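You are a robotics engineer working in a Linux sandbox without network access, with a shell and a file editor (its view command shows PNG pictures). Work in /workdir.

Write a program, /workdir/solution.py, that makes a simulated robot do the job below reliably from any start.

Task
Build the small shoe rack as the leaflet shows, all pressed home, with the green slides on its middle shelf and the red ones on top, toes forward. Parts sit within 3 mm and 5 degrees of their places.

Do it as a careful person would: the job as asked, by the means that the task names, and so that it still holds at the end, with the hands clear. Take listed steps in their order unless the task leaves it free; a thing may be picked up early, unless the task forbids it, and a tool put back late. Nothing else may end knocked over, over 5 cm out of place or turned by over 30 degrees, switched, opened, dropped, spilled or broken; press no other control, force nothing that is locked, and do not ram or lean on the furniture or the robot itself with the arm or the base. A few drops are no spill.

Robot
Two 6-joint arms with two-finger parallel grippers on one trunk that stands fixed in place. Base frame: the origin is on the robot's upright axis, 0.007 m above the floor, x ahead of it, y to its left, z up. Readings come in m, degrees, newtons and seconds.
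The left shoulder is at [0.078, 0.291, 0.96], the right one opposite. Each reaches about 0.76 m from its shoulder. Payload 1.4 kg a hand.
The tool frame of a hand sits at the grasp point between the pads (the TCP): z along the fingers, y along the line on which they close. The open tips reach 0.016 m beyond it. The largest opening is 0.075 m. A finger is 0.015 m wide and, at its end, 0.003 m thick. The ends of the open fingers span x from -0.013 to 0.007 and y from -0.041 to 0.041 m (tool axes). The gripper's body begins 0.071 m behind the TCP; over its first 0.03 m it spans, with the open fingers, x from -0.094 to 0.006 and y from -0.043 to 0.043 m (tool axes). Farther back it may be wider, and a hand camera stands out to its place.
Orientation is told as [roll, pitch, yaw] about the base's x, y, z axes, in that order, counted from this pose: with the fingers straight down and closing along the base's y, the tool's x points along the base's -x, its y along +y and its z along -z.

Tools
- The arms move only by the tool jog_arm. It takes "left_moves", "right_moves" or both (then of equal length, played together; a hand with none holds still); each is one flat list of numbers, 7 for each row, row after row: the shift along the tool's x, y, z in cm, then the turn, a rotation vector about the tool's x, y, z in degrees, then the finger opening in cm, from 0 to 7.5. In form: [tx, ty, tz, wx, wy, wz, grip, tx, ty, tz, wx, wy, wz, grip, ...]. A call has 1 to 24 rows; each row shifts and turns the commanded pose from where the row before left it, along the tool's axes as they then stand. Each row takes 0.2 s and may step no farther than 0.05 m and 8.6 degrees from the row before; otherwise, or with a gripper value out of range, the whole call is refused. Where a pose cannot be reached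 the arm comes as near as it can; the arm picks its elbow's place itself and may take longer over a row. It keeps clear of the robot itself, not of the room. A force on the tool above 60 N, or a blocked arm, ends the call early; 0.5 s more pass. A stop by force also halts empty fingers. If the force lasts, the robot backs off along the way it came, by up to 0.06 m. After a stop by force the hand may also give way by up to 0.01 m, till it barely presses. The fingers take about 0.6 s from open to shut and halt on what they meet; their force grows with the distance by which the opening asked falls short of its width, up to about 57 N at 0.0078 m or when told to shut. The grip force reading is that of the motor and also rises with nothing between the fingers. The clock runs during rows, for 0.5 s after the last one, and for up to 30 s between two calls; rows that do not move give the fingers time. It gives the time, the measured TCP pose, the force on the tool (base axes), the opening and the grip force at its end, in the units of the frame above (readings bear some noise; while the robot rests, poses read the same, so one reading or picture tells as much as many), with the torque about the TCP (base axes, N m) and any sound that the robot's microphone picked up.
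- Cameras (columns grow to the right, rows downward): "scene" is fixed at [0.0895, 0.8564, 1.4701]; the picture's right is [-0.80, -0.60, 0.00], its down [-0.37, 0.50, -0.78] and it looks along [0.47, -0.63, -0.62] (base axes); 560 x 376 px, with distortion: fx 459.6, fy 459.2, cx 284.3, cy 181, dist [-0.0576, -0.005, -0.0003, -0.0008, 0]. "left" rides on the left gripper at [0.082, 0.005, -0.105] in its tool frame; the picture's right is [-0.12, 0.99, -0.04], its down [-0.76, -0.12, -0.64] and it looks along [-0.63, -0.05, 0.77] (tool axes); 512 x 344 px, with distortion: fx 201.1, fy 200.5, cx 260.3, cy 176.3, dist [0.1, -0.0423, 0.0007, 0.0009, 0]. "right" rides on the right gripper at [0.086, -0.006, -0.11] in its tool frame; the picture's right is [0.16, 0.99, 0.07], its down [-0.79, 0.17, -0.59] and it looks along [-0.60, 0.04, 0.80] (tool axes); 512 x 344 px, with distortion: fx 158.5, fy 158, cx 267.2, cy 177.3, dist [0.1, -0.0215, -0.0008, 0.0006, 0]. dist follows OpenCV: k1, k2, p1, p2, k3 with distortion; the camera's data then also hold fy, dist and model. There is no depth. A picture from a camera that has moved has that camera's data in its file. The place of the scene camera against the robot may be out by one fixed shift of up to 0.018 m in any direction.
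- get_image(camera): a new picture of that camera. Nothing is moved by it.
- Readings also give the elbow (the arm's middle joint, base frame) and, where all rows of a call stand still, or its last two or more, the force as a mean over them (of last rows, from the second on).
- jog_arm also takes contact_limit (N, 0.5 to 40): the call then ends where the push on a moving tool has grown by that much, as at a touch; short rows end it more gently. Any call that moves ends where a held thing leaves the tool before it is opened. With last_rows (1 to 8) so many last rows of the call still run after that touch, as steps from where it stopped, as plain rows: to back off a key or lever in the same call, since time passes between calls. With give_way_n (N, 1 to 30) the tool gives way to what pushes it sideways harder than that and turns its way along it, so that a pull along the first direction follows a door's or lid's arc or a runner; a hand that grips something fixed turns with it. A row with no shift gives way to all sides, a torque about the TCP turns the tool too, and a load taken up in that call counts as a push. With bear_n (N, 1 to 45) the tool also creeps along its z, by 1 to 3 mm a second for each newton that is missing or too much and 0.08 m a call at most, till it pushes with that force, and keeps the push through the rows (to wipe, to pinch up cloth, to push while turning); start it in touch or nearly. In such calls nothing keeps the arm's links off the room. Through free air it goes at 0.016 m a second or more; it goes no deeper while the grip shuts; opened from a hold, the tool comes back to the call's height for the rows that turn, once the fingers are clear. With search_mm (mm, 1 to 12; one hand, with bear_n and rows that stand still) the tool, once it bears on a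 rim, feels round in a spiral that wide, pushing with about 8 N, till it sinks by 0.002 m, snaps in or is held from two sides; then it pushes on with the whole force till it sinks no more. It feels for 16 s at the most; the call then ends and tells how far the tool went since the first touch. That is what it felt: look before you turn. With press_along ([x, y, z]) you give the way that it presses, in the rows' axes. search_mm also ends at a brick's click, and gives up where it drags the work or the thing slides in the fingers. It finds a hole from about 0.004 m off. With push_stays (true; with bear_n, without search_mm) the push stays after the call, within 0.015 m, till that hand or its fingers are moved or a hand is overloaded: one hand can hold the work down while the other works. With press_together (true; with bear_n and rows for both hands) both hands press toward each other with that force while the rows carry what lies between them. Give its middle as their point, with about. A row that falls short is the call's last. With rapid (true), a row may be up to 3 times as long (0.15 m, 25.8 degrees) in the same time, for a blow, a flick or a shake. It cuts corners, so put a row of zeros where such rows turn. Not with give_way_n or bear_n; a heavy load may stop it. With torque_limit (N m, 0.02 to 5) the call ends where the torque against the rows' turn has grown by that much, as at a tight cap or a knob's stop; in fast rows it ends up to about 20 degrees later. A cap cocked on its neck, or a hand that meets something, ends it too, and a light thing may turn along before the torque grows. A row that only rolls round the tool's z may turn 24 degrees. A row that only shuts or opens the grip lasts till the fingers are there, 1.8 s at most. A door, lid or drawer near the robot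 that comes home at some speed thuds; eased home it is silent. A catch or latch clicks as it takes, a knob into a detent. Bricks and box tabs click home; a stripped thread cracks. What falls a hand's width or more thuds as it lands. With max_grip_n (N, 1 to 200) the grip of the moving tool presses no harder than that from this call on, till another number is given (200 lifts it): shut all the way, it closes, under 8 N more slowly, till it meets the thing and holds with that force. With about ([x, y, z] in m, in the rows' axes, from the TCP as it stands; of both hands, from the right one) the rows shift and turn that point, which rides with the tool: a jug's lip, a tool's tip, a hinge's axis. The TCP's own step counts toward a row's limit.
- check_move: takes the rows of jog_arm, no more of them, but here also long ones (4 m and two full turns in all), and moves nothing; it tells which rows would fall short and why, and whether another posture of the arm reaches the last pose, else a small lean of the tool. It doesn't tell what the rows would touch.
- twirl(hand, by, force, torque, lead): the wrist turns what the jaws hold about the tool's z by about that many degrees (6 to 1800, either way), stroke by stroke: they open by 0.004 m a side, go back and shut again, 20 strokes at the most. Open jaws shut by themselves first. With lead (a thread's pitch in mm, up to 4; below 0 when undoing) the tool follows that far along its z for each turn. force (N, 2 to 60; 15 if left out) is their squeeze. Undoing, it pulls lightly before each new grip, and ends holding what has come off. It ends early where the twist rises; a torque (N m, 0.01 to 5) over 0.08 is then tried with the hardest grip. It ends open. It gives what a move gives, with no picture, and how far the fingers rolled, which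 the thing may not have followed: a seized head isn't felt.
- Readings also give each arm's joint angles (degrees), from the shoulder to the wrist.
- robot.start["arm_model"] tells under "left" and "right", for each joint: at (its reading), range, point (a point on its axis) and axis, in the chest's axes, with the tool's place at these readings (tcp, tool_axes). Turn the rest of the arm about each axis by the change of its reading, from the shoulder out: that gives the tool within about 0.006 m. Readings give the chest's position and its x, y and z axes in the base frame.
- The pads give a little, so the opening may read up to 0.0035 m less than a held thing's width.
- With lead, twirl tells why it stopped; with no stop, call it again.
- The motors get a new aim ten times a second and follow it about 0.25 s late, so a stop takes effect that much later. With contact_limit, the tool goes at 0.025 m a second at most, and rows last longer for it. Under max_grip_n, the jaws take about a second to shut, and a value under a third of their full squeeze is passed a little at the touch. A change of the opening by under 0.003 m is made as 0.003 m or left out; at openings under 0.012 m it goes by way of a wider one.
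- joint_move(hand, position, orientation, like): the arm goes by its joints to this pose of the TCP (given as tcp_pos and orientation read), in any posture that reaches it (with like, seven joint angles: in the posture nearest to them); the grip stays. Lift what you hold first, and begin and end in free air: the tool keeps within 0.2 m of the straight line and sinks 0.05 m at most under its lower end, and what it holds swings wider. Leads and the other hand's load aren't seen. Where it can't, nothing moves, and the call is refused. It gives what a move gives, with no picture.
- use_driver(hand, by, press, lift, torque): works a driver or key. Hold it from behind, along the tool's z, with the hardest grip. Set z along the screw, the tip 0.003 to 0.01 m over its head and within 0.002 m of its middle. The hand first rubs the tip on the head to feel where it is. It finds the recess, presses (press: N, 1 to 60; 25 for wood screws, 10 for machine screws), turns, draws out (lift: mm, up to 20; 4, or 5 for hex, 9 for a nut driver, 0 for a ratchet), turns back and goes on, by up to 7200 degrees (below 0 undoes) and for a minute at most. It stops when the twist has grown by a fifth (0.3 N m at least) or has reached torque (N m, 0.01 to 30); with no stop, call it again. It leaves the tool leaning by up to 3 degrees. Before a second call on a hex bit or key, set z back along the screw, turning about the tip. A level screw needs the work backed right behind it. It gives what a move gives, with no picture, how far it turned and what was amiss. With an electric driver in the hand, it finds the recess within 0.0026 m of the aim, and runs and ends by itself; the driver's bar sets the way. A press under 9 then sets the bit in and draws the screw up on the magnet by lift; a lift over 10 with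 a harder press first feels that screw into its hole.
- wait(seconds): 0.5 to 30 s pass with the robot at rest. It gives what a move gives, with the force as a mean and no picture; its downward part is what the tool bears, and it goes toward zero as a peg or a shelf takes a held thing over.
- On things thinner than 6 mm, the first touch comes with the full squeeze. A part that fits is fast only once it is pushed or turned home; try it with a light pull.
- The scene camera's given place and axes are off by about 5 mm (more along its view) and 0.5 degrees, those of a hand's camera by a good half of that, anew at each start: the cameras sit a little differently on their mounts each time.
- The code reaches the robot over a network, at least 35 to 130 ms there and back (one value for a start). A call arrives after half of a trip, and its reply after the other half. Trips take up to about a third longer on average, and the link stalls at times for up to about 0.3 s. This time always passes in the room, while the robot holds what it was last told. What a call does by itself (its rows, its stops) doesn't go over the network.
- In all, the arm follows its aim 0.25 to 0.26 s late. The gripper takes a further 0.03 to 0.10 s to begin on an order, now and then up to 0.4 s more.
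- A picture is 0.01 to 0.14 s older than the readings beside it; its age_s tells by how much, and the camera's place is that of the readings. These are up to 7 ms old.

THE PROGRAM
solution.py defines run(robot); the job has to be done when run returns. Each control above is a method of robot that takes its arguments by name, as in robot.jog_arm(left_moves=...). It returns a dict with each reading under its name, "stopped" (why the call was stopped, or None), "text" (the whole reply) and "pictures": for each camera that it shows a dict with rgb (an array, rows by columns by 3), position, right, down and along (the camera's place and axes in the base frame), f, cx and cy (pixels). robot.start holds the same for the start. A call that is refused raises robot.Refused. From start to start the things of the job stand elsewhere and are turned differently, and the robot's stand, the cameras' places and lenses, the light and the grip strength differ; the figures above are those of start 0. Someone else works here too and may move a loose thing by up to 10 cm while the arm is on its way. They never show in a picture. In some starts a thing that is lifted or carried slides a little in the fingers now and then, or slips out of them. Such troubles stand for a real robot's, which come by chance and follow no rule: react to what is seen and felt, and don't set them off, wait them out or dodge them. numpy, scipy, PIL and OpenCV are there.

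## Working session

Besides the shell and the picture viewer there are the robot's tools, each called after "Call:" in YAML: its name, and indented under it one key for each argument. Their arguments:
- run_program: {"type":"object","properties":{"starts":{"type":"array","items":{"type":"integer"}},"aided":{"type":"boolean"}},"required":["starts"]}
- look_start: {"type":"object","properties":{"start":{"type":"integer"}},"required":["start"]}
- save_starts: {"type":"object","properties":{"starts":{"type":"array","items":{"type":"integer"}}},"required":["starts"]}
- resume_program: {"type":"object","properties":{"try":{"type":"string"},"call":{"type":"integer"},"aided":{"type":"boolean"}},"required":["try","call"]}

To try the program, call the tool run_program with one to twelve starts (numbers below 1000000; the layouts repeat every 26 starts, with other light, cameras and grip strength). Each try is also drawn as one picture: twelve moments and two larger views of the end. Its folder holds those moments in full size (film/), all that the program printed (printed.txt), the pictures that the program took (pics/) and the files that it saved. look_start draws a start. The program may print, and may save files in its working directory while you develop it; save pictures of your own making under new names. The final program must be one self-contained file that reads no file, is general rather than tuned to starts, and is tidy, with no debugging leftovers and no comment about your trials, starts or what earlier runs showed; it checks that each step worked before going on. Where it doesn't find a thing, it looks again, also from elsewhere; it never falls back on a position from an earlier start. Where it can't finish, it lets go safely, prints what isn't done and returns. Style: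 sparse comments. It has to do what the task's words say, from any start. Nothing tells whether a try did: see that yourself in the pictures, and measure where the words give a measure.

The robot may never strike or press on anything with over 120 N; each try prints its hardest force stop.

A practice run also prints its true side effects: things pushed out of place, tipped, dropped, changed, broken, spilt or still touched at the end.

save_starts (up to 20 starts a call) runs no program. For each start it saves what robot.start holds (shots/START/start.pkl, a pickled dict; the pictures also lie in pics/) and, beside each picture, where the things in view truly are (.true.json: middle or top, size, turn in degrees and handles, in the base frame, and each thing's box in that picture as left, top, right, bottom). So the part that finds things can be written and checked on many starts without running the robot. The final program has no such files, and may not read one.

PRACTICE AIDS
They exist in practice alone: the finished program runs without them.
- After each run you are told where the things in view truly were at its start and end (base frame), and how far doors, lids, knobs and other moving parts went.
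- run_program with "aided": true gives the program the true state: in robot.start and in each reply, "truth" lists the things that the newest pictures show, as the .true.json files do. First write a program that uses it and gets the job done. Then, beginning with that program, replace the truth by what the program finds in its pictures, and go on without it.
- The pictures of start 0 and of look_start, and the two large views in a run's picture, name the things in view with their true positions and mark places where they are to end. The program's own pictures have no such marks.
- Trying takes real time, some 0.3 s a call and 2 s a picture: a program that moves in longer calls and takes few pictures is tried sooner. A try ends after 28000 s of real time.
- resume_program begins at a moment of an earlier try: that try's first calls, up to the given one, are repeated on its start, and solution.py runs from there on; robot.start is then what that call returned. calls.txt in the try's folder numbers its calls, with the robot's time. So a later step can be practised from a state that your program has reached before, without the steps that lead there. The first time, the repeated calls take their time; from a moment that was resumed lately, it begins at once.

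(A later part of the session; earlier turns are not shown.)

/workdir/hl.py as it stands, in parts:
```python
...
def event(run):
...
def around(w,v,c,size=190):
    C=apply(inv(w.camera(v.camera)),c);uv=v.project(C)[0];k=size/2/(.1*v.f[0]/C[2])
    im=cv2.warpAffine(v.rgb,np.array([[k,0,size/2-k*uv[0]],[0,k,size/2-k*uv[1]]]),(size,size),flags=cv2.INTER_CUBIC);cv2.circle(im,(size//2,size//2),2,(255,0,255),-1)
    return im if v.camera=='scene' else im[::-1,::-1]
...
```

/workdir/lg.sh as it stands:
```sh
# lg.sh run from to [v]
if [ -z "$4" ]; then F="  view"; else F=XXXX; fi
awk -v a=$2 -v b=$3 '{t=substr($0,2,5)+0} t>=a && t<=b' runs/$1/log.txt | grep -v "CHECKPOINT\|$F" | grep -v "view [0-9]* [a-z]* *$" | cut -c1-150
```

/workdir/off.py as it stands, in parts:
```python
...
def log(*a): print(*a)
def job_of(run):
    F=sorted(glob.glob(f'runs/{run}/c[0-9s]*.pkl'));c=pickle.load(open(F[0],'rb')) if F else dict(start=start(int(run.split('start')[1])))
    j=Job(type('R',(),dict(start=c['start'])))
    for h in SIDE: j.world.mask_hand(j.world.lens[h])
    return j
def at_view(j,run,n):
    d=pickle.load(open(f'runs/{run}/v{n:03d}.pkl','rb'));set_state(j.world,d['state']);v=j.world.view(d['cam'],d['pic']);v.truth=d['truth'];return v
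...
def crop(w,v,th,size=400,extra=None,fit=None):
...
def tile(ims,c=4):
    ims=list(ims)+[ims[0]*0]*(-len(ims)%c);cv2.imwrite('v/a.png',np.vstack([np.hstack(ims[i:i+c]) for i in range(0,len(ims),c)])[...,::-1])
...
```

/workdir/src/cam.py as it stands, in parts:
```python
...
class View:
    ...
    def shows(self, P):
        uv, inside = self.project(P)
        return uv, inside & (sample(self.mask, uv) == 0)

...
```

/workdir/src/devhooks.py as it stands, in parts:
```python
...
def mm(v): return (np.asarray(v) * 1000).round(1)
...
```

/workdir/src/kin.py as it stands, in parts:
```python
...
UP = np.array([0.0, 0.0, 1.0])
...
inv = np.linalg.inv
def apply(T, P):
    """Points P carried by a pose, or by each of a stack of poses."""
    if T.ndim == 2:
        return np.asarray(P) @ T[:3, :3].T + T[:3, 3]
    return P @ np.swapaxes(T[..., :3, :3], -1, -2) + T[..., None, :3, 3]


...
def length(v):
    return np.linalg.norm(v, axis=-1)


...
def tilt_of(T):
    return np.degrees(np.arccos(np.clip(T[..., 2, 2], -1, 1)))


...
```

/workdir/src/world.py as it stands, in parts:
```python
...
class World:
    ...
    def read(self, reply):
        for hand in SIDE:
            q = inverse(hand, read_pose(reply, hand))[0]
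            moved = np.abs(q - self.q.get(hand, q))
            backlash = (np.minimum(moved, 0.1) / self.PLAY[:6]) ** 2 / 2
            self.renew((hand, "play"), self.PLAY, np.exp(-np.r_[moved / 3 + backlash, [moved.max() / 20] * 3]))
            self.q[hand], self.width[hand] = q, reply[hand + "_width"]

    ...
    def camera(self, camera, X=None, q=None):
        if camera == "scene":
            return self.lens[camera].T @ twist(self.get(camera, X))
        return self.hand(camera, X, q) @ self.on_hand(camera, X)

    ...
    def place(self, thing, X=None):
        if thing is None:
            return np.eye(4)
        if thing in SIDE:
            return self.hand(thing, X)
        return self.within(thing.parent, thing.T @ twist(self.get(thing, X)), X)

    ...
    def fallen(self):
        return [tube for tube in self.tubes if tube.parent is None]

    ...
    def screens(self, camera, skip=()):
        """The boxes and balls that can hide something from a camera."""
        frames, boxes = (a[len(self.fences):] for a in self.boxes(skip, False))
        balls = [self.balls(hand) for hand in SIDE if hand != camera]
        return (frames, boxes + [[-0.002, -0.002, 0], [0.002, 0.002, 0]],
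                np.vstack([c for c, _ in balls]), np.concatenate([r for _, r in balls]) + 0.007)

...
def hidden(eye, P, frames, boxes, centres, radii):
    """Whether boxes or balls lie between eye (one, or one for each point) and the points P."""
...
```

Call:
run_program:
  starts: [15,20,23,34,38,27,29,31]
  aided: true

```text
start 15: the program ran to its end; ended at 2708 s after 1430 calls; force stops 0; side effects: kr tube7 on the floor; picture: runs/043_start15/film.png
truly, at the start (base frame, m): small blue shelf middle [0.54, 0.143, 0.757], turned -91.0 degrees; small green slide middle [0.342, 0.513, 0.766], turned -111.0 degrees; small green slide middle [0.394, -0.256, 0.766], turned -133.0 degrees; small red slide middle [0.513, 0.558, 0.766], turned -10.0 degrees; small red slide middle [0.562, -0.245, 0.766], turned -10.0 degrees; small cream shelf middle [0.495, -0.107, 0.757], turned -2.0 degrees; small pink shelf middle [0.447, 0.367, 0.757], turned -163.0 degrees; short tube middle [0.381, 0.03, 0.807], turned 103.0 degrees; short tube middle [0.336, 0.026, 0.807], turned -60.0 degrees; short tube middle [0.375, 0.095, 0.807], turned -6.0 degrees; short tube middle [0.33, 0.091, 0.807], turned -130.0 degrees; short tube middle [0.369, 0.16, 0.807], turned -28.0 degrees; short tube middle [0.324, 0.156, 0.807], turned 136.0 degrees; short tube middle [0.363, 0.225, 0.807], turned 82.0 degrees; short tube middle [0.319, 0.221, 0.807], turned -91.0 degrees; tube block middle [0.35, 0.125, 0.755], turned 95.0 degrees
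truly, at the end (base frame, m): small blue shelf middle [0.543, 0.147, 0.757], turned -90.0 degrees; small green slide middle [0.542, 0.094, 0.916], turned 180.0 degrees; small green slide middle [0.543, 0.198, 0.916], turned 180.0 degrees; small red slide middle [0.513, 0.558, 0.766], turned -10.0 degrees; small red slide middle [0.562, -0.245, 0.766], turned -10.0 degrees; small cream shelf middle [0.543, 0.147, 0.878], turned 90.0 degrees; small pink shelf middle [0.447, 0.367, 0.757], turned -163.0 degrees; short tube middle [0.6, 0.018, 0.819], turned -144.0 degrees; short tube middle [0.602, 0.275, 0.94], turned -80.0 degrees; short tube middle [0.602, 0.275, 0.819], turned 93.0 degrees; short tube middle [0.483, 0.019, 0.819], turned -90.0 degrees; short tube middle [0.485, 0.275, 0.819], turned -3.0 degrees; short tube middle [0.601, 0.018, 0.94], turned 161.0 degrees; short tube middle [0.484, 0.018, 0.94], turned 16.0 degrees; tube block middle [0.36, 0.122, 0.755], turned 93.0 degrees
{7: 5, 6: 14}
FAILED at 10 Trouble("the tube isn't seen where it should be")
['test drop', 'test drop', 'the fingers missed the tube', 'the fingers missed the tube', 'the fingers missed the tube', 'the fingers missed the tube', "the tube isn't seen where it should be", 'the fingers missed the tube', 'the fingers missed the tube', 'the fingers missed the tube', 'the fingers missed the tube', 'the fingers missed the tube']
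cpu 943 MB 935

start 20: the program ran to its end; ended at 1314 s after 931 calls; force stops 0; side effects: none; picture: runs/043_start20/film.png
truly, at the start (base frame, m): small blue shelf middle [0.581, -0.169, 0.775], turned -88.0 degrees; small green slide middle [0.382, 0.212, 0.785], turned 17.0 degrees; small green slide middle [0.448, -0.533, 0.785], turned -160.0 degrees; small red slide middle [0.574, 0.198, 0.785], turned 5.0 degrees; small red slide middle [0.622, -0.565, 0.785], turned -147.0 degrees; small cream shelf middle [0.524, -0.407, 0.775], turned 179.0 degrees; small pink shelf middle [0.527, 0.081, 0.775], turned 1.0 degrees; short tube middle [0.388, -0.045, 0.829], turned 25.0 degrees; short tube middle [0.436, -0.046, 0.829], turned 56.0 degrees; short tube middle [0.386, -0.114, 0.829], turned 133.0 degrees; short tube middle [0.433, -0.116, 0.829], turned -89.0 degrees; short tube middle [0.383, -0.184, 0.829], turned -116.0 degrees; short tube middle [0.431, -0.185, 0.829], turned 137.0 degrees; short tube middle [0.381, -0.253, 0.829], turned 57.0 degrees; short tube middle [0.428, -0.255, 0.829], turned 47.0 degrees; tube block middle [0.408, -0.15, 0.773], turned -92.0 degrees
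truly, at the end (base frame, m): small blue shelf middle [0.578, -0.174, 0.775], turned -88.0 degrees; small green slide middle [0.582, -0.23, 0.944], turned -178.0 degrees; small green slide middle [0.577, -0.12, 0.944], turned -177.0 degrees; small red slide middle [0.581, -0.229, 1.073], turned -178.0 degrees; small red slide middle [0.575, -0.119, 1.073], turned -179.0 degrees; small cream shelf middle [0.578, -0.174, 0.904], turned -88.0 degrees; small pink shelf middle [0.578, -0.174, 1.033], turned -88.0 degrees; short tube middle [0.521, -0.313, 0.97], turned -60.0 degrees; short tube middle [0.511, -0.04, 0.97], turned 28.0 degrees; short tube middle [0.636, -0.035, 0.97], turned 46.0 degrees; short tube middle [0.646, -0.309, 0.97], turned -115.0 degrees; short tube middle [0.511, -0.04, 0.841], turned -55.0 degrees; short tube middle [0.521, -0.313, 0.841], turned 158.0 degrees; short tube middle [0.636, -0.036, 0.841], turned 62.0 degrees; short tube middle [0.645, -0.309, 0.841], turned 19.0 degrees; tube block middle [0.412, -0.148, 0.773], turned -92.0 degrees
{2: 5, 15: 13}
DONE
['test drop', 'a pose is out of reach', 'a pose is out of reach', 'test drop']
cpu 235 MB 667

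start 23: the program ran to its end; ended at 1242 s after 957 calls; force stops 0; side effects: none; picture: runs/043_start23/film.png
truly, at the start (base frame, m): small blue shelf middle [0.537, 0.07, 0.774], turned -97.0 degrees; small green slide middle [0.539, -0.299, 0.785], turned -10.0 degrees; small green slide middle [0.338, -0.291, 0.785], turned 175.0 degrees; small red slide middle [0.438, 0.471, 0.785], turned -175.0 degrees; small red slide middle [0.631, 0.44, 0.785], turned 154.0 degrees; small cream shelf middle [0.513, 0.321, 0.774], turned 173.0 degrees; small pink shelf middle [0.453, -0.166, 0.774], turned 173.0 degrees; short tube middle [0.348, 0.187, 0.831], turned -6.0 degrees; short tube middle [0.398, 0.187, 0.831], turned -153.0 degrees; short tube middle [0.348, 0.115, 0.831], turned -95.0 degrees; short tube middle [0.398, 0.114, 0.831], turned -88.0 degrees; short tube middle [0.348, 0.042, 0.831], turned -23.0 degrees; short tube middle [0.397, 0.042, 0.831], turned -7.0 degrees; short tube middle [0.347, -0.031, 0.831], turned 44.0 degrees; short tube middle [0.397, -0.031, 0.831], turned -14.0 degrees; tube block middle [0.373, 0.078, 0.772], turned -90.0 degrees
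truly, at the end (base frame, m): small blue shelf middle [0.537, 0.071, 0.774], turned -97.0 degrees; small green slide middle [0.544, 0.128, 0.951], turned 173.0 degrees; small green slide middle [0.53, 0.013, 0.951], turned 172.0 degrees; small red slide middle [0.53, 0.014, 1.086], turned 173.0 degrees; small red slide middle [0.543, 0.129, 1.086], turned 173.0 degrees; small cream shelf middle [0.537, 0.071, 0.909], turned -97.0 degrees; small pink shelf middle [0.537, 0.071, 1.044], turned -97.0 degrees; short tube middle [0.584, -0.079, 0.843], turned 2.0 degrees; short tube middle [0.619, 0.205, 0.843], turned -129.0 degrees; short tube middle [0.489, 0.221, 0.843], turned -102.0 degrees; short tube middle [0.455, -0.063, 0.843], turned -79.0 degrees; short tube middle [0.489, 0.221, 0.978], turned 61.0 degrees; short tube middle [0.618, 0.205, 0.978], turned 17.0 degrees; short tube middle [0.584, -0.079, 0.978], turned 37.0 degrees; short tube middle [0.455, -0.063, 0.978], turned -35.0 degrees
{1: 10, 15: 13}
DONE
['test drop', 'test drop', 'the red slide lies off its place', 'the red slide lies off its place', 'the red slide lies off its place']
cpu 191 MB 614

start 34: the program ran to its end; ended at 3001 s after 1319 calls; force stops 0; side effects: none; picture: runs/043_start34/film.png
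truly, at the start (base frame, m): small blue shelf middle [0.487, -0.007, 0.773], turned -110.0 degrees; small green slide middle [0.414, -0.359, 0.783], turned 169.0 degrees; small green slide middle [0.63, 0.378, 0.783], turned -152.0 degrees; small red slide middle [0.276, -0.337, 0.783], turned 143.0 degrees; small red slide middle [0.442, 0.423, 0.783], turned 172.0 degrees; small cream shelf middle [0.394, -0.234, 0.773], turned -14.0 degrees; small pink shelf middle [0.473, 0.272, 0.773], turned 166.0 degrees; short tube middle [0.344, -0.04, 0.825], turned 144.0 degrees; short tube middle [0.299, -0.03, 0.825], turned -85.0 degrees; short tube middle [0.358, 0.025, 0.825], turned 127.0 degrees; short tube middle [0.313, 0.035, 0.825], turned -105.0 degrees; short tube middle [0.372, 0.091, 0.825], turned 32.0 degrees; short tube middle [0.327, 0.1, 0.825], turned 140.0 degrees; short tube middle [0.386, 0.156, 0.825], turned 168.0 degrees; short tube middle [0.341, 0.166, 0.825], turned 29.0 degrees; tube block middle [0.342, 0.063, 0.771], turned 78.0 degrees
truly, at the end (base frame, m): small blue shelf middle [0.481, 0.013, 0.773], turned -116.0 degrees; small green slide middle [0.458, -0.032, 0.936], turned 154.0 degrees; small green slide middle [0.503, 0.062, 0.936], turned 154.0 degrees; small red slide middle [0.276, -0.337, 0.783], turned 143.0 degrees; small red slide middle [0.442, 0.423, 0.783], turned 172.0 degrees; small cream shelf middle [0.481, 0.013, 0.897], turned 64.0 degrees; small pink shelf middle [0.473, 0.272, 0.773], turned 166.0 degrees; short tube middle [0.593, 0.105, 0.837], turned -95.0 degrees; short tube middle [0.37, -0.079, 0.837], turned -39.0 degrees; short tube middle [0.478, -0.131, 0.837], turned 99.0 degrees; short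 tube middle [0.485, 0.158, 0.837], turned -179.0 degrees; short tube middle [0.781, -0.026, 0.755], turned 38.0 degrees; short tube middle [0.593, 0.105, 0.961], turned -172.0 degrees; short tube middle [0.485, 0.158, 0.961], turned 139.0 degrees; short tube middle [0.478, -0.131, 0.961], turned 30.0 degrees
{8: 17, 15: 5}
FAILED at 10 Trouble('no hand can take the tube')
['test drop', 'the tube has moved', 'the fingers missed the tube', "the tube isn't seen where it should be", "the tube isn't seen where it should be", "the tube isn't seen where it should be", "the tube isn't seen where it should be", 'the fingers missed the tube', 'the tube has moved', 'a pose is out of reach', "the tube isn't seen where it should be", 'the fingers missed the tube']
cpu 1245 MB 923

start 38: the program ran to its end; ended at 1210 s after 889 calls; force stops 0; side effects: none; picture: runs/043_start38/film.png
truly, at the start (base frame, m): small blue shelf middle [0.505, -0.05, 0.774], turned -76.0 degrees; small green slide middle [0.634, -0.411, 0.784], turned 55.0 degrees; small green slide middle [0.482, -0.449, 0.784], turned 34.0 degrees; small red slide middle [0.431, 0.323, 0.784], turned -170.0 degrees; small red slide middle [0.258, 0.293, 0.784], turned -157.0 degrees; small cream shelf middle [0.392, 0.182, 0.774], turned 14.0 degrees; small pink shelf middle [0.454, -0.314, 0.768], turned -163.0 degrees; short tube middle [0.417, -0.184, 0.83], turned 152.0 degrees; short tube middle [0.37, -0.2, 0.83], turned 111.0 degrees; short tube middle [0.394, -0.115, 0.83], turned 26.0 degrees; short tube middle [0.347, -0.132, 0.83], turned -2.0 degrees; short tube middle [0.37, -0.047, 0.83], turned 22.0 degrees; short tube middle [0.323, -0.063, 0.83], turned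 29.0 degrees; short tube middle [0.346, 0.022, 0.83], turned 3.0 degrees; short tube middle [0.299, 0.006, 0.83], turned -32.0 degrees; tube block middle [0.358, -0.089, 0.772], turned 109.0 degrees
truly, at the end (base frame, m): small blue shelf middle [0.5, -0.052, 0.774], turned -76.0 degrees; small green slide middle [0.514, -0.107, 0.95], turned -166.0 degrees; small green slide middle [0.485, 0.004, 0.95], turned -166.0 degrees; small red slide middle [0.484, 0.003, 1.085], turned -166.0 degrees; small red slide middle [0.514, -0.108, 1.085], turned -166.0 degrees; small cream shelf middle [0.5, -0.052, 0.909], turned -76.0 degrees; small pink shelf middle [0.5, -0.052, 1.044], turned -76.0 degrees; short tube middle [0.401, 0.071, 0.978], turned -123.0 degrees; short tube middle [0.598, -0.174, 0.978], turned 92.0 degrees; short tube middle [0.528, 0.103, 0.978], turned 51.0 degrees; short tube middle [0.472, -0.206, 0.978], turned -84.0 degrees; short tube middle [0.471, -0.206, 0.843], turned -13.0 degrees; short tube middle [0.401, 0.071, 0.843], turned 54.0 degrees; short tube middle [0.598, -0.174, 0.843], turned -107.0 degrees; short tube middle [0.528, 0.103, 0.843], turned 97.0 degrees; tube block middle [0.361, -0.089, 0.772], turned 109.0 degrees
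{0: 5, 6: 7}
DONE
['test drop', 'test drop', 'a move ended early: stopped in row 6 (left hand): ', 'the red slide has moved']
cpu 192 MB 625

start 27: the program ran to its end; ended at 4537 s after 1689 calls; force stops 0; side effects: kr tube3 was dropped, not set down; picture: runs/043_start27/film.png
truly, at the start (base frame, m): small blue shelf middle [0.575, 0.02, 0.762], turned -113.0 degrees; small green slide middle [0.519, 0.422, 0.772], turned 8.0 degrees; small green slide middle [0.567, -0.358, 0.772], turned 155.0 degrees; small red slide middle [0.7, 0.387, 0.772], turned 173.0 degrees; small red slide middle [0.41, -0.319, 0.772], turned 16.0 degrees; small cream shelf middle [0.579, 0.269, 0.762], turned -9.0 degrees; small pink shelf middle [0.532, -0.217, 0.762], turned -18.0 degrees; short tube middle [0.467, 0.157, 0.815], turned -175.0 degrees; short tube middle [0.51, 0.14, 0.815], turned 137.0 degrees; short tube middle [0.442, 0.094, 0.815], turned 102.0 degrees; short tube middle [0.485, 0.077, 0.815], turned 43.0 degrees; short tube middle [0.417, 0.031, 0.815], turned 92.0 degrees; short tube middle [0.46, 0.014, 0.815], turned 175.0 degrees; short tube middle [0.392, -0.032, 0.815], turned 71.0 degrees; short tube middle [0.435, -0.049, 0.815], turned 85.0 degrees; tube block middle [0.451, 0.054, 0.76], turned -112.0 degrees
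truly, at the end (base frame, m): small blue shelf middle [0.576, 0.022, 0.762], turned -112.0 degrees; small green slide middle [0.597, 0.072, 0.927], turned 158.0 degrees; small green slide middle [0.555, -0.028, 0.927], turned 159.0 degrees; small red slide middle [0.7, 0.387, 0.772], turned 173.0 degrees; small red slide middle [0.41, -0.319, 0.772], turned 16.0 degrees; small cream shelf middle [0.576, 0.022, 0.888], turned -112.0 degrees; small pink shelf middle [0.536, -0.217, 0.762], turned -18.0 degrees; short tube middle [0.682, 0.122, 0.826], turned -131.0 degrees; short tube middle [0.57, 0.168, 0.826], turned -178.0 degrees; short tube middle [0.583, -0.124, 0.826], turned 72.0 degrees; short tube middle [0.47, -0.079, 0.826], turned 106.0 degrees; short tube middle [0.57, 0.168, 0.952], turned 130.0 degrees; short tube middle [0.682, 0.122, 0.952], turned 85.0 degrees; short tube middle [0.583, -0.124, 0.952], turned 85.0 degrees
{7: 12, 14: 11}
FAILED at 10 Trouble('no hand can take the tube')
['test drop', 'no hand can take the tube', 'no hand can take the tube', 'no hand can take the tube', 'no hand can take the tube', 'no hand can take the tube', 'no hand can take the tube', "the tube isn't seen where it should be", "the tube isn't seen where it should be", 'no hand can take the tube', 'no hand can take the tube', "the tube isn't seen where it should be"]
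cpu 2140 MB 1131

start 29: the program ran to its end; ended at 1680 s after 1282 calls; force stops 0; side effects: none; picture: runs/043_start29/film.png
truly, at the start (base frame, m): small blue shelf middle [0.536, 0.178, 0.76], turned -82.0 degrees; small green slide middle [0.513, 0.577, 0.771], turned 5.0 degrees; small green slide middle [0.606, -0.2, 0.771], turned 1.0 degrees; small red slide middle [0.439, -0.227, 0.771], turned 1.0 degrees; small red slide middle [0.335, 0.549, 0.771], turned 5.0 degrees; small cream shelf middle [0.384, 0.426, 0.755], turned 7.0 degrees; small pink shelf middle [0.517, -0.077, 0.76], turned 7.0 degrees; short tube middle [0.41, 0.044, 0.819], turned 139.0 degrees; short tube middle [0.358, 0.042, 0.819], turned 84.0 degrees; short tube middle [0.407, 0.119, 0.819], turned 147.0 degrees; short tube middle [0.356, 0.118, 0.819], turned -152.0 degrees; short tube middle [0.405, 0.195, 0.819], turned 158.0 degrees; short tube middle [0.353, 0.193, 0.819], turned -136.0 degrees; short tube middle [0.402, 0.27, 0.819], turned -106.0 degrees; short tube middle [0.351, 0.268, 0.819], turned -6.0 degrees; tube block middle [0.38, 0.156, 0.758], turned 92.0 degrees
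truly, at the end (base frame, m): small blue shelf middle [0.536, 0.176, 0.76], turned -82.0 degrees; small green slide middle [0.545, 0.116, 0.943], turned -172.0 degrees; small green slide middle [0.528, 0.236, 0.943], turned -172.0 degrees; small red slide middle [0.527, 0.236, 1.083], turned -172.0 degrees; small red slide middle [0.544, 0.116, 1.083], turned -172.0 degrees; small cream shelf middle [0.536, 0.176, 0.9], turned -82.0 degrees; small pink shelf middle [0.536, 0.176, 1.04], turned 98.0 degrees; short tube middle [0.449, 0.314, 0.972], turned 145.0 degrees; short tube middle [0.489, 0.02, 0.972], turned 104.0 degrees; short tube middle [0.583, 0.332, 0.972], turned -178.0 degrees; short tube middle [0.623, 0.039, 0.972], turned -146.0 degrees; short tube middle [0.489, 0.02, 0.832], turned -152.0 degrees; short tube middle [0.449, 0.314, 0.832], turned 171.0 degrees; short tube middle [0.583, 0.332, 0.832], turned 121.0 degrees; short tube middle [0.623, 0.039, 0.832], turned 45.0 degrees; tube block middle [0.384, 0.155, 0.758], turned 92.0 degrees
{1: 7, 5: 15}
DONE
['test drop', "the tube isn't seen where it should be", "the tube isn't seen where it should be", "the tube isn't seen where it should be", "the tube isn't seen where it should be", "the tube isn't seen where it should be", "the tube isn't seen where it should be", 'test drop', 'the green slide has moved', 'the red slide lies off its place']
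cpu 242 MB 615

start 31: the program ran to its end; ended at 635 s after 433 calls; force stops 0; side effects: none; picture: runs/043_start31/film.png
truly, at the start (base frame, m): small blue shelf middle [0.532, -0.069, 0.764], turned -99.0 degrees; small green slide middle [0.44, -0.453, 0.774], turned 144.0 degrees; small green slide middle [0.631, 0.295, 0.774], turned -22.0 degrees; small red slide middle [0.293, -0.4, 0.774], turned 167.0 degrees; small red slide middle [0.484, 0.34, 0.774], turned 159.0 degrees; small cream shelf middle [0.478, 0.205, 0.759], turned -13.0 degrees; small pink shelf middle [0.408, -0.297, 0.764], turned -15.0 degrees; short tube middle [0.356, -0.139, 0.818], turned -152.0 degrees; short tube middle [0.31, -0.126, 0.818], turned 9.0 degrees; short tube middle [0.375, -0.072, 0.818], turned -153.0 degrees; short tube middle [0.329, -0.059, 0.818], turned 166.0 degrees; short tube middle [0.393, -0.005, 0.818], turned 10.0 degrees; short tube middle [0.347, 0.008, 0.818], turned -73.0 degrees; short tube middle [0.411, 0.062, 0.818], turned -91.0 degrees; short tube middle [0.365, 0.075, 0.818], turned 107.0 degrees; tube block middle [0.361, -0.032, 0.762], turned 75.0 degrees
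truly, at the end (base frame, m): small blue shelf middle [0.537, -0.068, 0.764], turned -98.0 degrees; small green slide middle [0.473, -0.573, 0.763], turned -176.0 degrees; small green slide middle [0.544, -0.012, 0.933], turned 172.0 degrees; small red slide middle [0.293, -0.4, 0.774], turned 167.0 degrees; small red slide middle [0.484, 0.34, 0.774], turned 159.0 degrees; small cream shelf middle [0.537, -0.068, 0.893], turned -98.0 degrees; small pink shelf middle [0.408, -0.297, 0.764], turned -15.0 degrees; short tube middle [0.356, -0.139, 0.818], turned -152.0 degrees; short tube middle [0.31, -0.126, 0.818], turned 9.0 degrees; short tube middle [0.375, -0.072, 0.818], turned -153.0 degrees; short tube middle [0.457, -0.195, 0.83], turned -109.0 degrees; short tube middle [0.494, 0.076, 0.83], turned 17.0 degrees; short tube middle [0.348, 0.008, 0.818], turned -73.0 degrees; short tube middle [0.581, -0.212, 0.83], turned 172.0 degrees; short tube middle [0.618, 0.059, 0.83], turned 144.0 degrees; tube block middle [0.361, -0.032, 0.762], turned 74.0 degrees
{3: 17, 5: 8}
FAILED at 6 Trouble('no hand can take the green slide')
['test drop', 'test drop', 'no hand can take the green slide', 'no hand can take the green slide', 'no hand can take the green slide', 'no hand can take the green slide', 'no hand can take the green slide', 'no hand can take the green slide', 'no hand can take the green slide']
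cpu 115 MB 608
```

```bash
cd /workdir; for s in 15 34 27 29; do echo == $s; grep "DROPPED\|TROUBLE\|hunt [0-9]\|> take\|after pressing\|ROBOT\|width\|STEP\|grip miss" runs/043_start$s/log.txt | grep -A13 "DROPPED tube" | cut -c1-110; done; for s in 20 38 31; do echo == $s; grep -v "  view\|CHECKP" runs/043_start$s/log.txt | grep -B5 -m1 "out of reach\|ended early\|no hand" | cut -c1-150; done; cat > t31.py <<'EOF'
exec(open('hl.py').read());ims=[]
for run in ['043_start%d'%s for s in (15,34,27,29)]:
    j,old,new,close,c,u,d=event(run);w=j.world;print(run,c,mm(d),u['tilt'],len(new))
    row=[]
    for n in new+close:
        v=at_view(j,run,n);cam=w.camera(v.camera);C=apply(inv(cam),c[None])
        if v.shows(C)[1][0] and not hidden(cam[:3,3],c[None]+.005*UP,*w.screens(v.camera,w.fallen()))[0]: row.append((v.f[0]/length(C[0]),n,around(w,v,c,240)))
    ims+=([r[2] for r in sorted(row,reverse=True)[::max(len(row)//5,1)]]+[np.zeros((240,240,3),np.uint8)]*5)[:5]
tile(ims,5)
EOF
python t31.py
```

```text
== 15
[  498 #363] DROPPED tube [0.3251 0.2027 0.9669]
[  498 #363] TROUBLE test drop
[  534 #393] hunt 0.28186175892448084 [0.4635 0.2392 0.8994] 97.30818725245427
[  564 #400] hunt 0.25209379431161394 [0.4646 0.2376 0.8985] 96.66558871367911
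[  564 #400] > take left tube8 tilt 120
[  590 #409] grip miss [-0.4  1.4  1. ] [-0.37  0.31  0.18] nudge 0.0 40.0
[  592 #410] width 0.0 0.014947455888415681
[  592 #410] TROUBLE the fingers missed the tube
[  630 #440] hunt 0.2757457910976955 [0.4655 0.235  0.8982] 94.66812637870555
[  658 #446] hunt 0.28356634956133014 [0.4663 0.2351 0.8974] 91.99984925966768
[  658 #446] > take left tube8 tilt 108
[  687 #455] grip miss [-1.2  2.   1.5] [-0.22 -0.25  0.24] nudge 0.0 40.0
[  690 #457] width 0.0 0.01494215968335357
[  690 #457] TROUBLE the fingers missed the tube
== 34
[  482 #386] DROPPED tube [ 0.4911 -0.1545  1.0435]
[  482 #386] TROUBLE test drop
[  518 #417] hunt 0.21855580906017785 [0.439  0.0924 0.9165] 93.06769812771714
[  548 #423] hunt 0.20411215116461484 [0.4426 0.0949 0.9154] 92.64202813268355
[  548 #423] > take left tube12 tilt 120
[  569 #427] TROUBLE the tube has moved
[  605 #456] hunt 0.20287768970100598 [0.4255 0.0799 0.9204] 97.10040823475491
[  638 #462] hunt 0.18771202672784248 [0.4391 0.0964 0.9172] 95.35027475589592
[  672 #468] hunt 0.17281398347154614 [0.4309 0.0857 0.9193] 87.74300136045261
[  672 #468] > take left tube12 tilt 90
[  699 #477] grip miss [-0.8 -0.8 -0.6] [ 0.05 -0.09  0.05] nudge 0.0 40.0
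[  701 #478] width 0.0 0.015333136287700841
[  701 #478] TROUBLE the fingers missed the tube
[  739 #509] hunt 0.20898964431960074 [0.4423 0.0914 0.9187] 94.36008234765805
== 27
[  544 #409] DROPPED tube [0.5425 0.057  1.0955]
[  544 #409] TROUBLE test drop
[  577 #437] hunt 0.2505923091726101 [ 0.6147 -0.1737  0.784 ] 96.5643815695736
[  612 #443] hunt 0.23980715723223064 [ 0.6804 -0.0991  0.7513] 93.3361663468968
[  643 #449] hunt 0.24476407775439862 [ 0.6783 -0.0992  0.7532] 95.43056158042681
[  643 #449] TROUBLE no hand can take the tube
[  692 #475] hunt 0.25863211143761866 [ 0.6278 -0.1877  0.7898] 80.92362923947371
[  725 #481] hunt 0.21060376591900698 [0.5833 0.4408 0.7556] 96.58976379434561
[  757 #487] hunt 0.20183159344080664 [0.5139 0.0952 0.7744] 90.43241168118404
[  793 #493] hunt 0.1785936614343819 [0.5858 0.4452 0.7529] 92.64992450247796
[  831 #499] hunt 0.15733737877995718 [0.8116 0.1852 0.7555] 86.75913629923174
[  861 #503] TROUBLE no hand can take the tube
[  891 #529] hunt 0.20865553171895548 [ 0.6178 -0.177   0.7889] 93.43846051180661
[  922 #535] hunt 0.22297167118229497 [ 0.6364 -0.0999  0.7672] 65.70160365745677
== 29
[  110 #80] DROPPED tube [0.498  0.3035 0.941 ]
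[  110 #80] TROUBLE test drop
[  145 #110] hunt 0.5690991670821087 [0.3677 0.3246 0.7607] 90.39045474800103
[  175 #116] hunt 0.6229061361161397 [0.3671 0.3243 0.7592] 89.25227480869368
[  175 #116] > take left tube9 tilt 72
[  197 #125] grip miss [-1.9  0.4  0.5] [ 0.3  -0.31 -0.04] nudge 0.0 22.2
[  201 #127] width 0.0158 0.017210388266436002
[  228 #153] TROUBLE the tube isn't seen where it should be
[  274 #200] TROUBLE the tube isn't seen where it should be
[  315 #242] TROUBLE the tube isn't seen where it should be
[  339 #269] TROUBLE the tube isn't seen where it should be
[  364 #296] TROUBLE the tube isn't seen where it should be
[  396 #332] TROUBLE the tube isn't seen where it should be
[  411 #343] > take right tube9 tilt 156
== 20
[  200 #147] hunt 0.46602647893326066 [ 0.4362 -0.1704  0.7935] 91.08973958341477
[  200 #147] > watch left  
[  224 #150] > watch right  
[  231 #153] hunt 0.453305838521959 [ 0.4383 -0.1694  0.7944] 90.68585553895711
[  231 #153] > take right tube11 tilt 84
[  250 #156] TROUBLE a pose is out of reach
== 38
[ 1065 #795] > take left red slide7 tilt 0
[ 1075 #804] grip miss [0.3 0.5 0.3] [-0.06  0.02  0.15] nudge 0.0 75.0
[ 1078 #805] width 0.0441 0.0581141883992776
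[ 1080 #806] > put_down left 
[ 1084 #806] ROBOT stopped in row 6 (left hand): the held thing left the tool; the commanded pose is now the measured one []
[ 1084 #807] TROUBLE a move ended early: stopped in row 6 (left hand): the held thing left the tool; the commanded pose is now the measured one
== 31
[  556 #371] seen [-1.2 -0.1  2.7] [-1.1  0.2  4.1] [1.8 2.  0.5] aim [0. 0.]
[  558 #374] seen [ 0.1 -0.6 -0.3] [ 0.1 -0.1 -0.6] [2.4 1.5 1.4] aim [0. 0.]
[  558 #374] > release right cream shelf1
[  565 #380] slide off [ 0.6 -0.3 -0.3] [ 0.1   0.04 -0.63]
[  565 #380] STEP 6 a green slide
[  565 #380] TROUBLE no hand can take the green slide
043_start15 [ 0.9976  0.6366 -0.004 ] 981.9 90 18
043_start34 [ 0.7708 -0.0328  0.7534] 241.5 90 18
043_start27 [0.0386 0.2178 0.0511] 879.1 90 18
043_start29 [0.3636 0.3222 0.7568] 145.8 90 18
```

View /workdir/v/a.png

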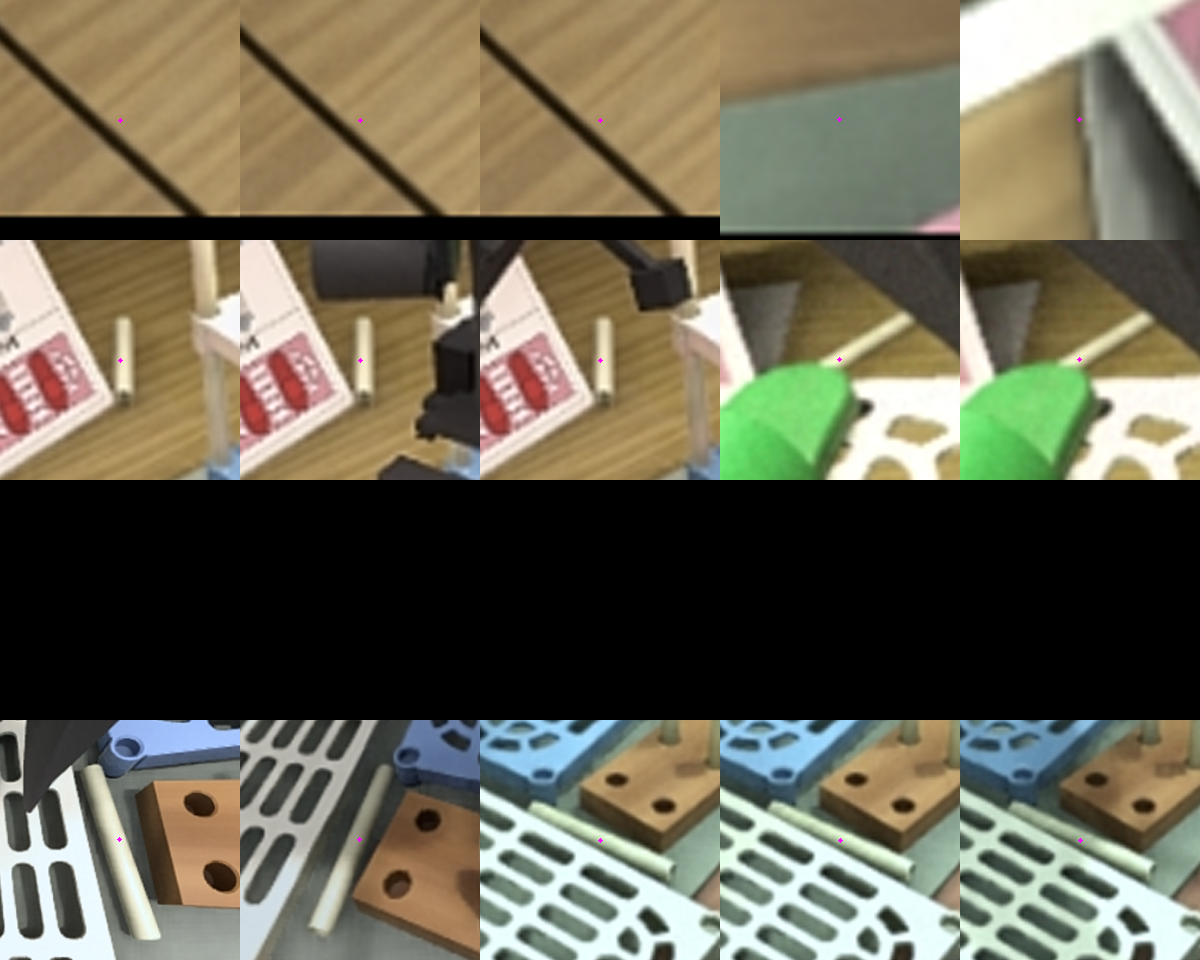

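```bash
cd /workdir && bash lg.sh 043_start29 203 228 v | sed 's/ \(bl\|cr\|pi\)[0-9]([^)]*)//g' | cut -c1-140; cat > t30.py <<'EOF'
exec(open('hl.py').read());ims=[]
run='043_start29';j=job_of(run);w=j.world
L=open(f'runs/{run}/log.txt').read();N=[int(a) for a in re.findall(r'view (\d+) ',L.split("isn't seen")[0])][-3:]
for n in N: v=at_view(j,run,n);ims.append(crop(w,v,w.things[9],330))
run='043_start31';j=job_of(run);w=j.world;N=len(glob.glob(f'runs/{run}/v*.pkl'))
for n in range(N,N-3,-1):
    v=at_view(j,run,n)
    if v.camera=='right': s=[s for s in w.slides[:2] if not s.done][0];ims.append(crop(w,v,s,330));print(w.place(s)[:3,3],tilt_of(w.place(s)),w.floor,[u for u in v.truth if 'green' in u['name']][0]['tilt'],apply(inv(w.fences[2][0]),w.place(s)[:3,3]),w.fences[2][1][0])
tile(ims,4)
EOF
python t30.py
```

```text
[  205 #130]   view 64 left
[  205 #130] slip [ 0.  -0.   0.1] [0.   0.04 0.  ]
[  208 #132]   view 65 left
[  208 #132] slip [ 0.  -0.   0.2] [0.   0.05 0.  ]
[  211 #134]   view 66 left
[  211 #134] slip [ 0.  -0.   0.3] [-0.    0.06  0.  ]
[  211 #134] > watch right  
[  211 #137]   view 67 right
[  211 #137]   view 68 left !tu9(0,0.00,0.0) !tu9(0,0.00,0.0) !tu9(40,0.47,3.8)
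[  211 #137]   view 69 scene tu9(100,0.99,0.9) tu9(103,1.00,1.0) tu9(99,1.00,1.6) tu9(98,1.00,1.
[  216 #141]   view 70 left
[  216 #141]   view 71 right
[  216 #141] seen [0.6 0.5 6.5] [-1.2  0.8  0.9] aim [0. 0.]
[  218 #144]   view 72 left
[  218 #144]   view 73 right
[  218 #144] seen [ 1.3  0.6 -4.6] [ 0.  -0.8 -0.1] aim [0. 0.]
[  221 #147]   view 74 left
[  221 #147]   view 75 right
[  221 #147] seen [  1.    0.9 -11. ] [-1.3  0.2  1.1] aim [0. 0.]
[  228 #153]   view 76 right
[  228 #153]   view 77 left
[  228 #153] TROUBLE the tube isn't seen where it should be
[  228 #153] > draw_back
[ 0.4738 -0.5677  0.7382] 1.3592807863254155 0.7494998216609305 0 [ 0.5047  0.0195 -0.0419] [ 0.5603 -2.     -1.    ]
```

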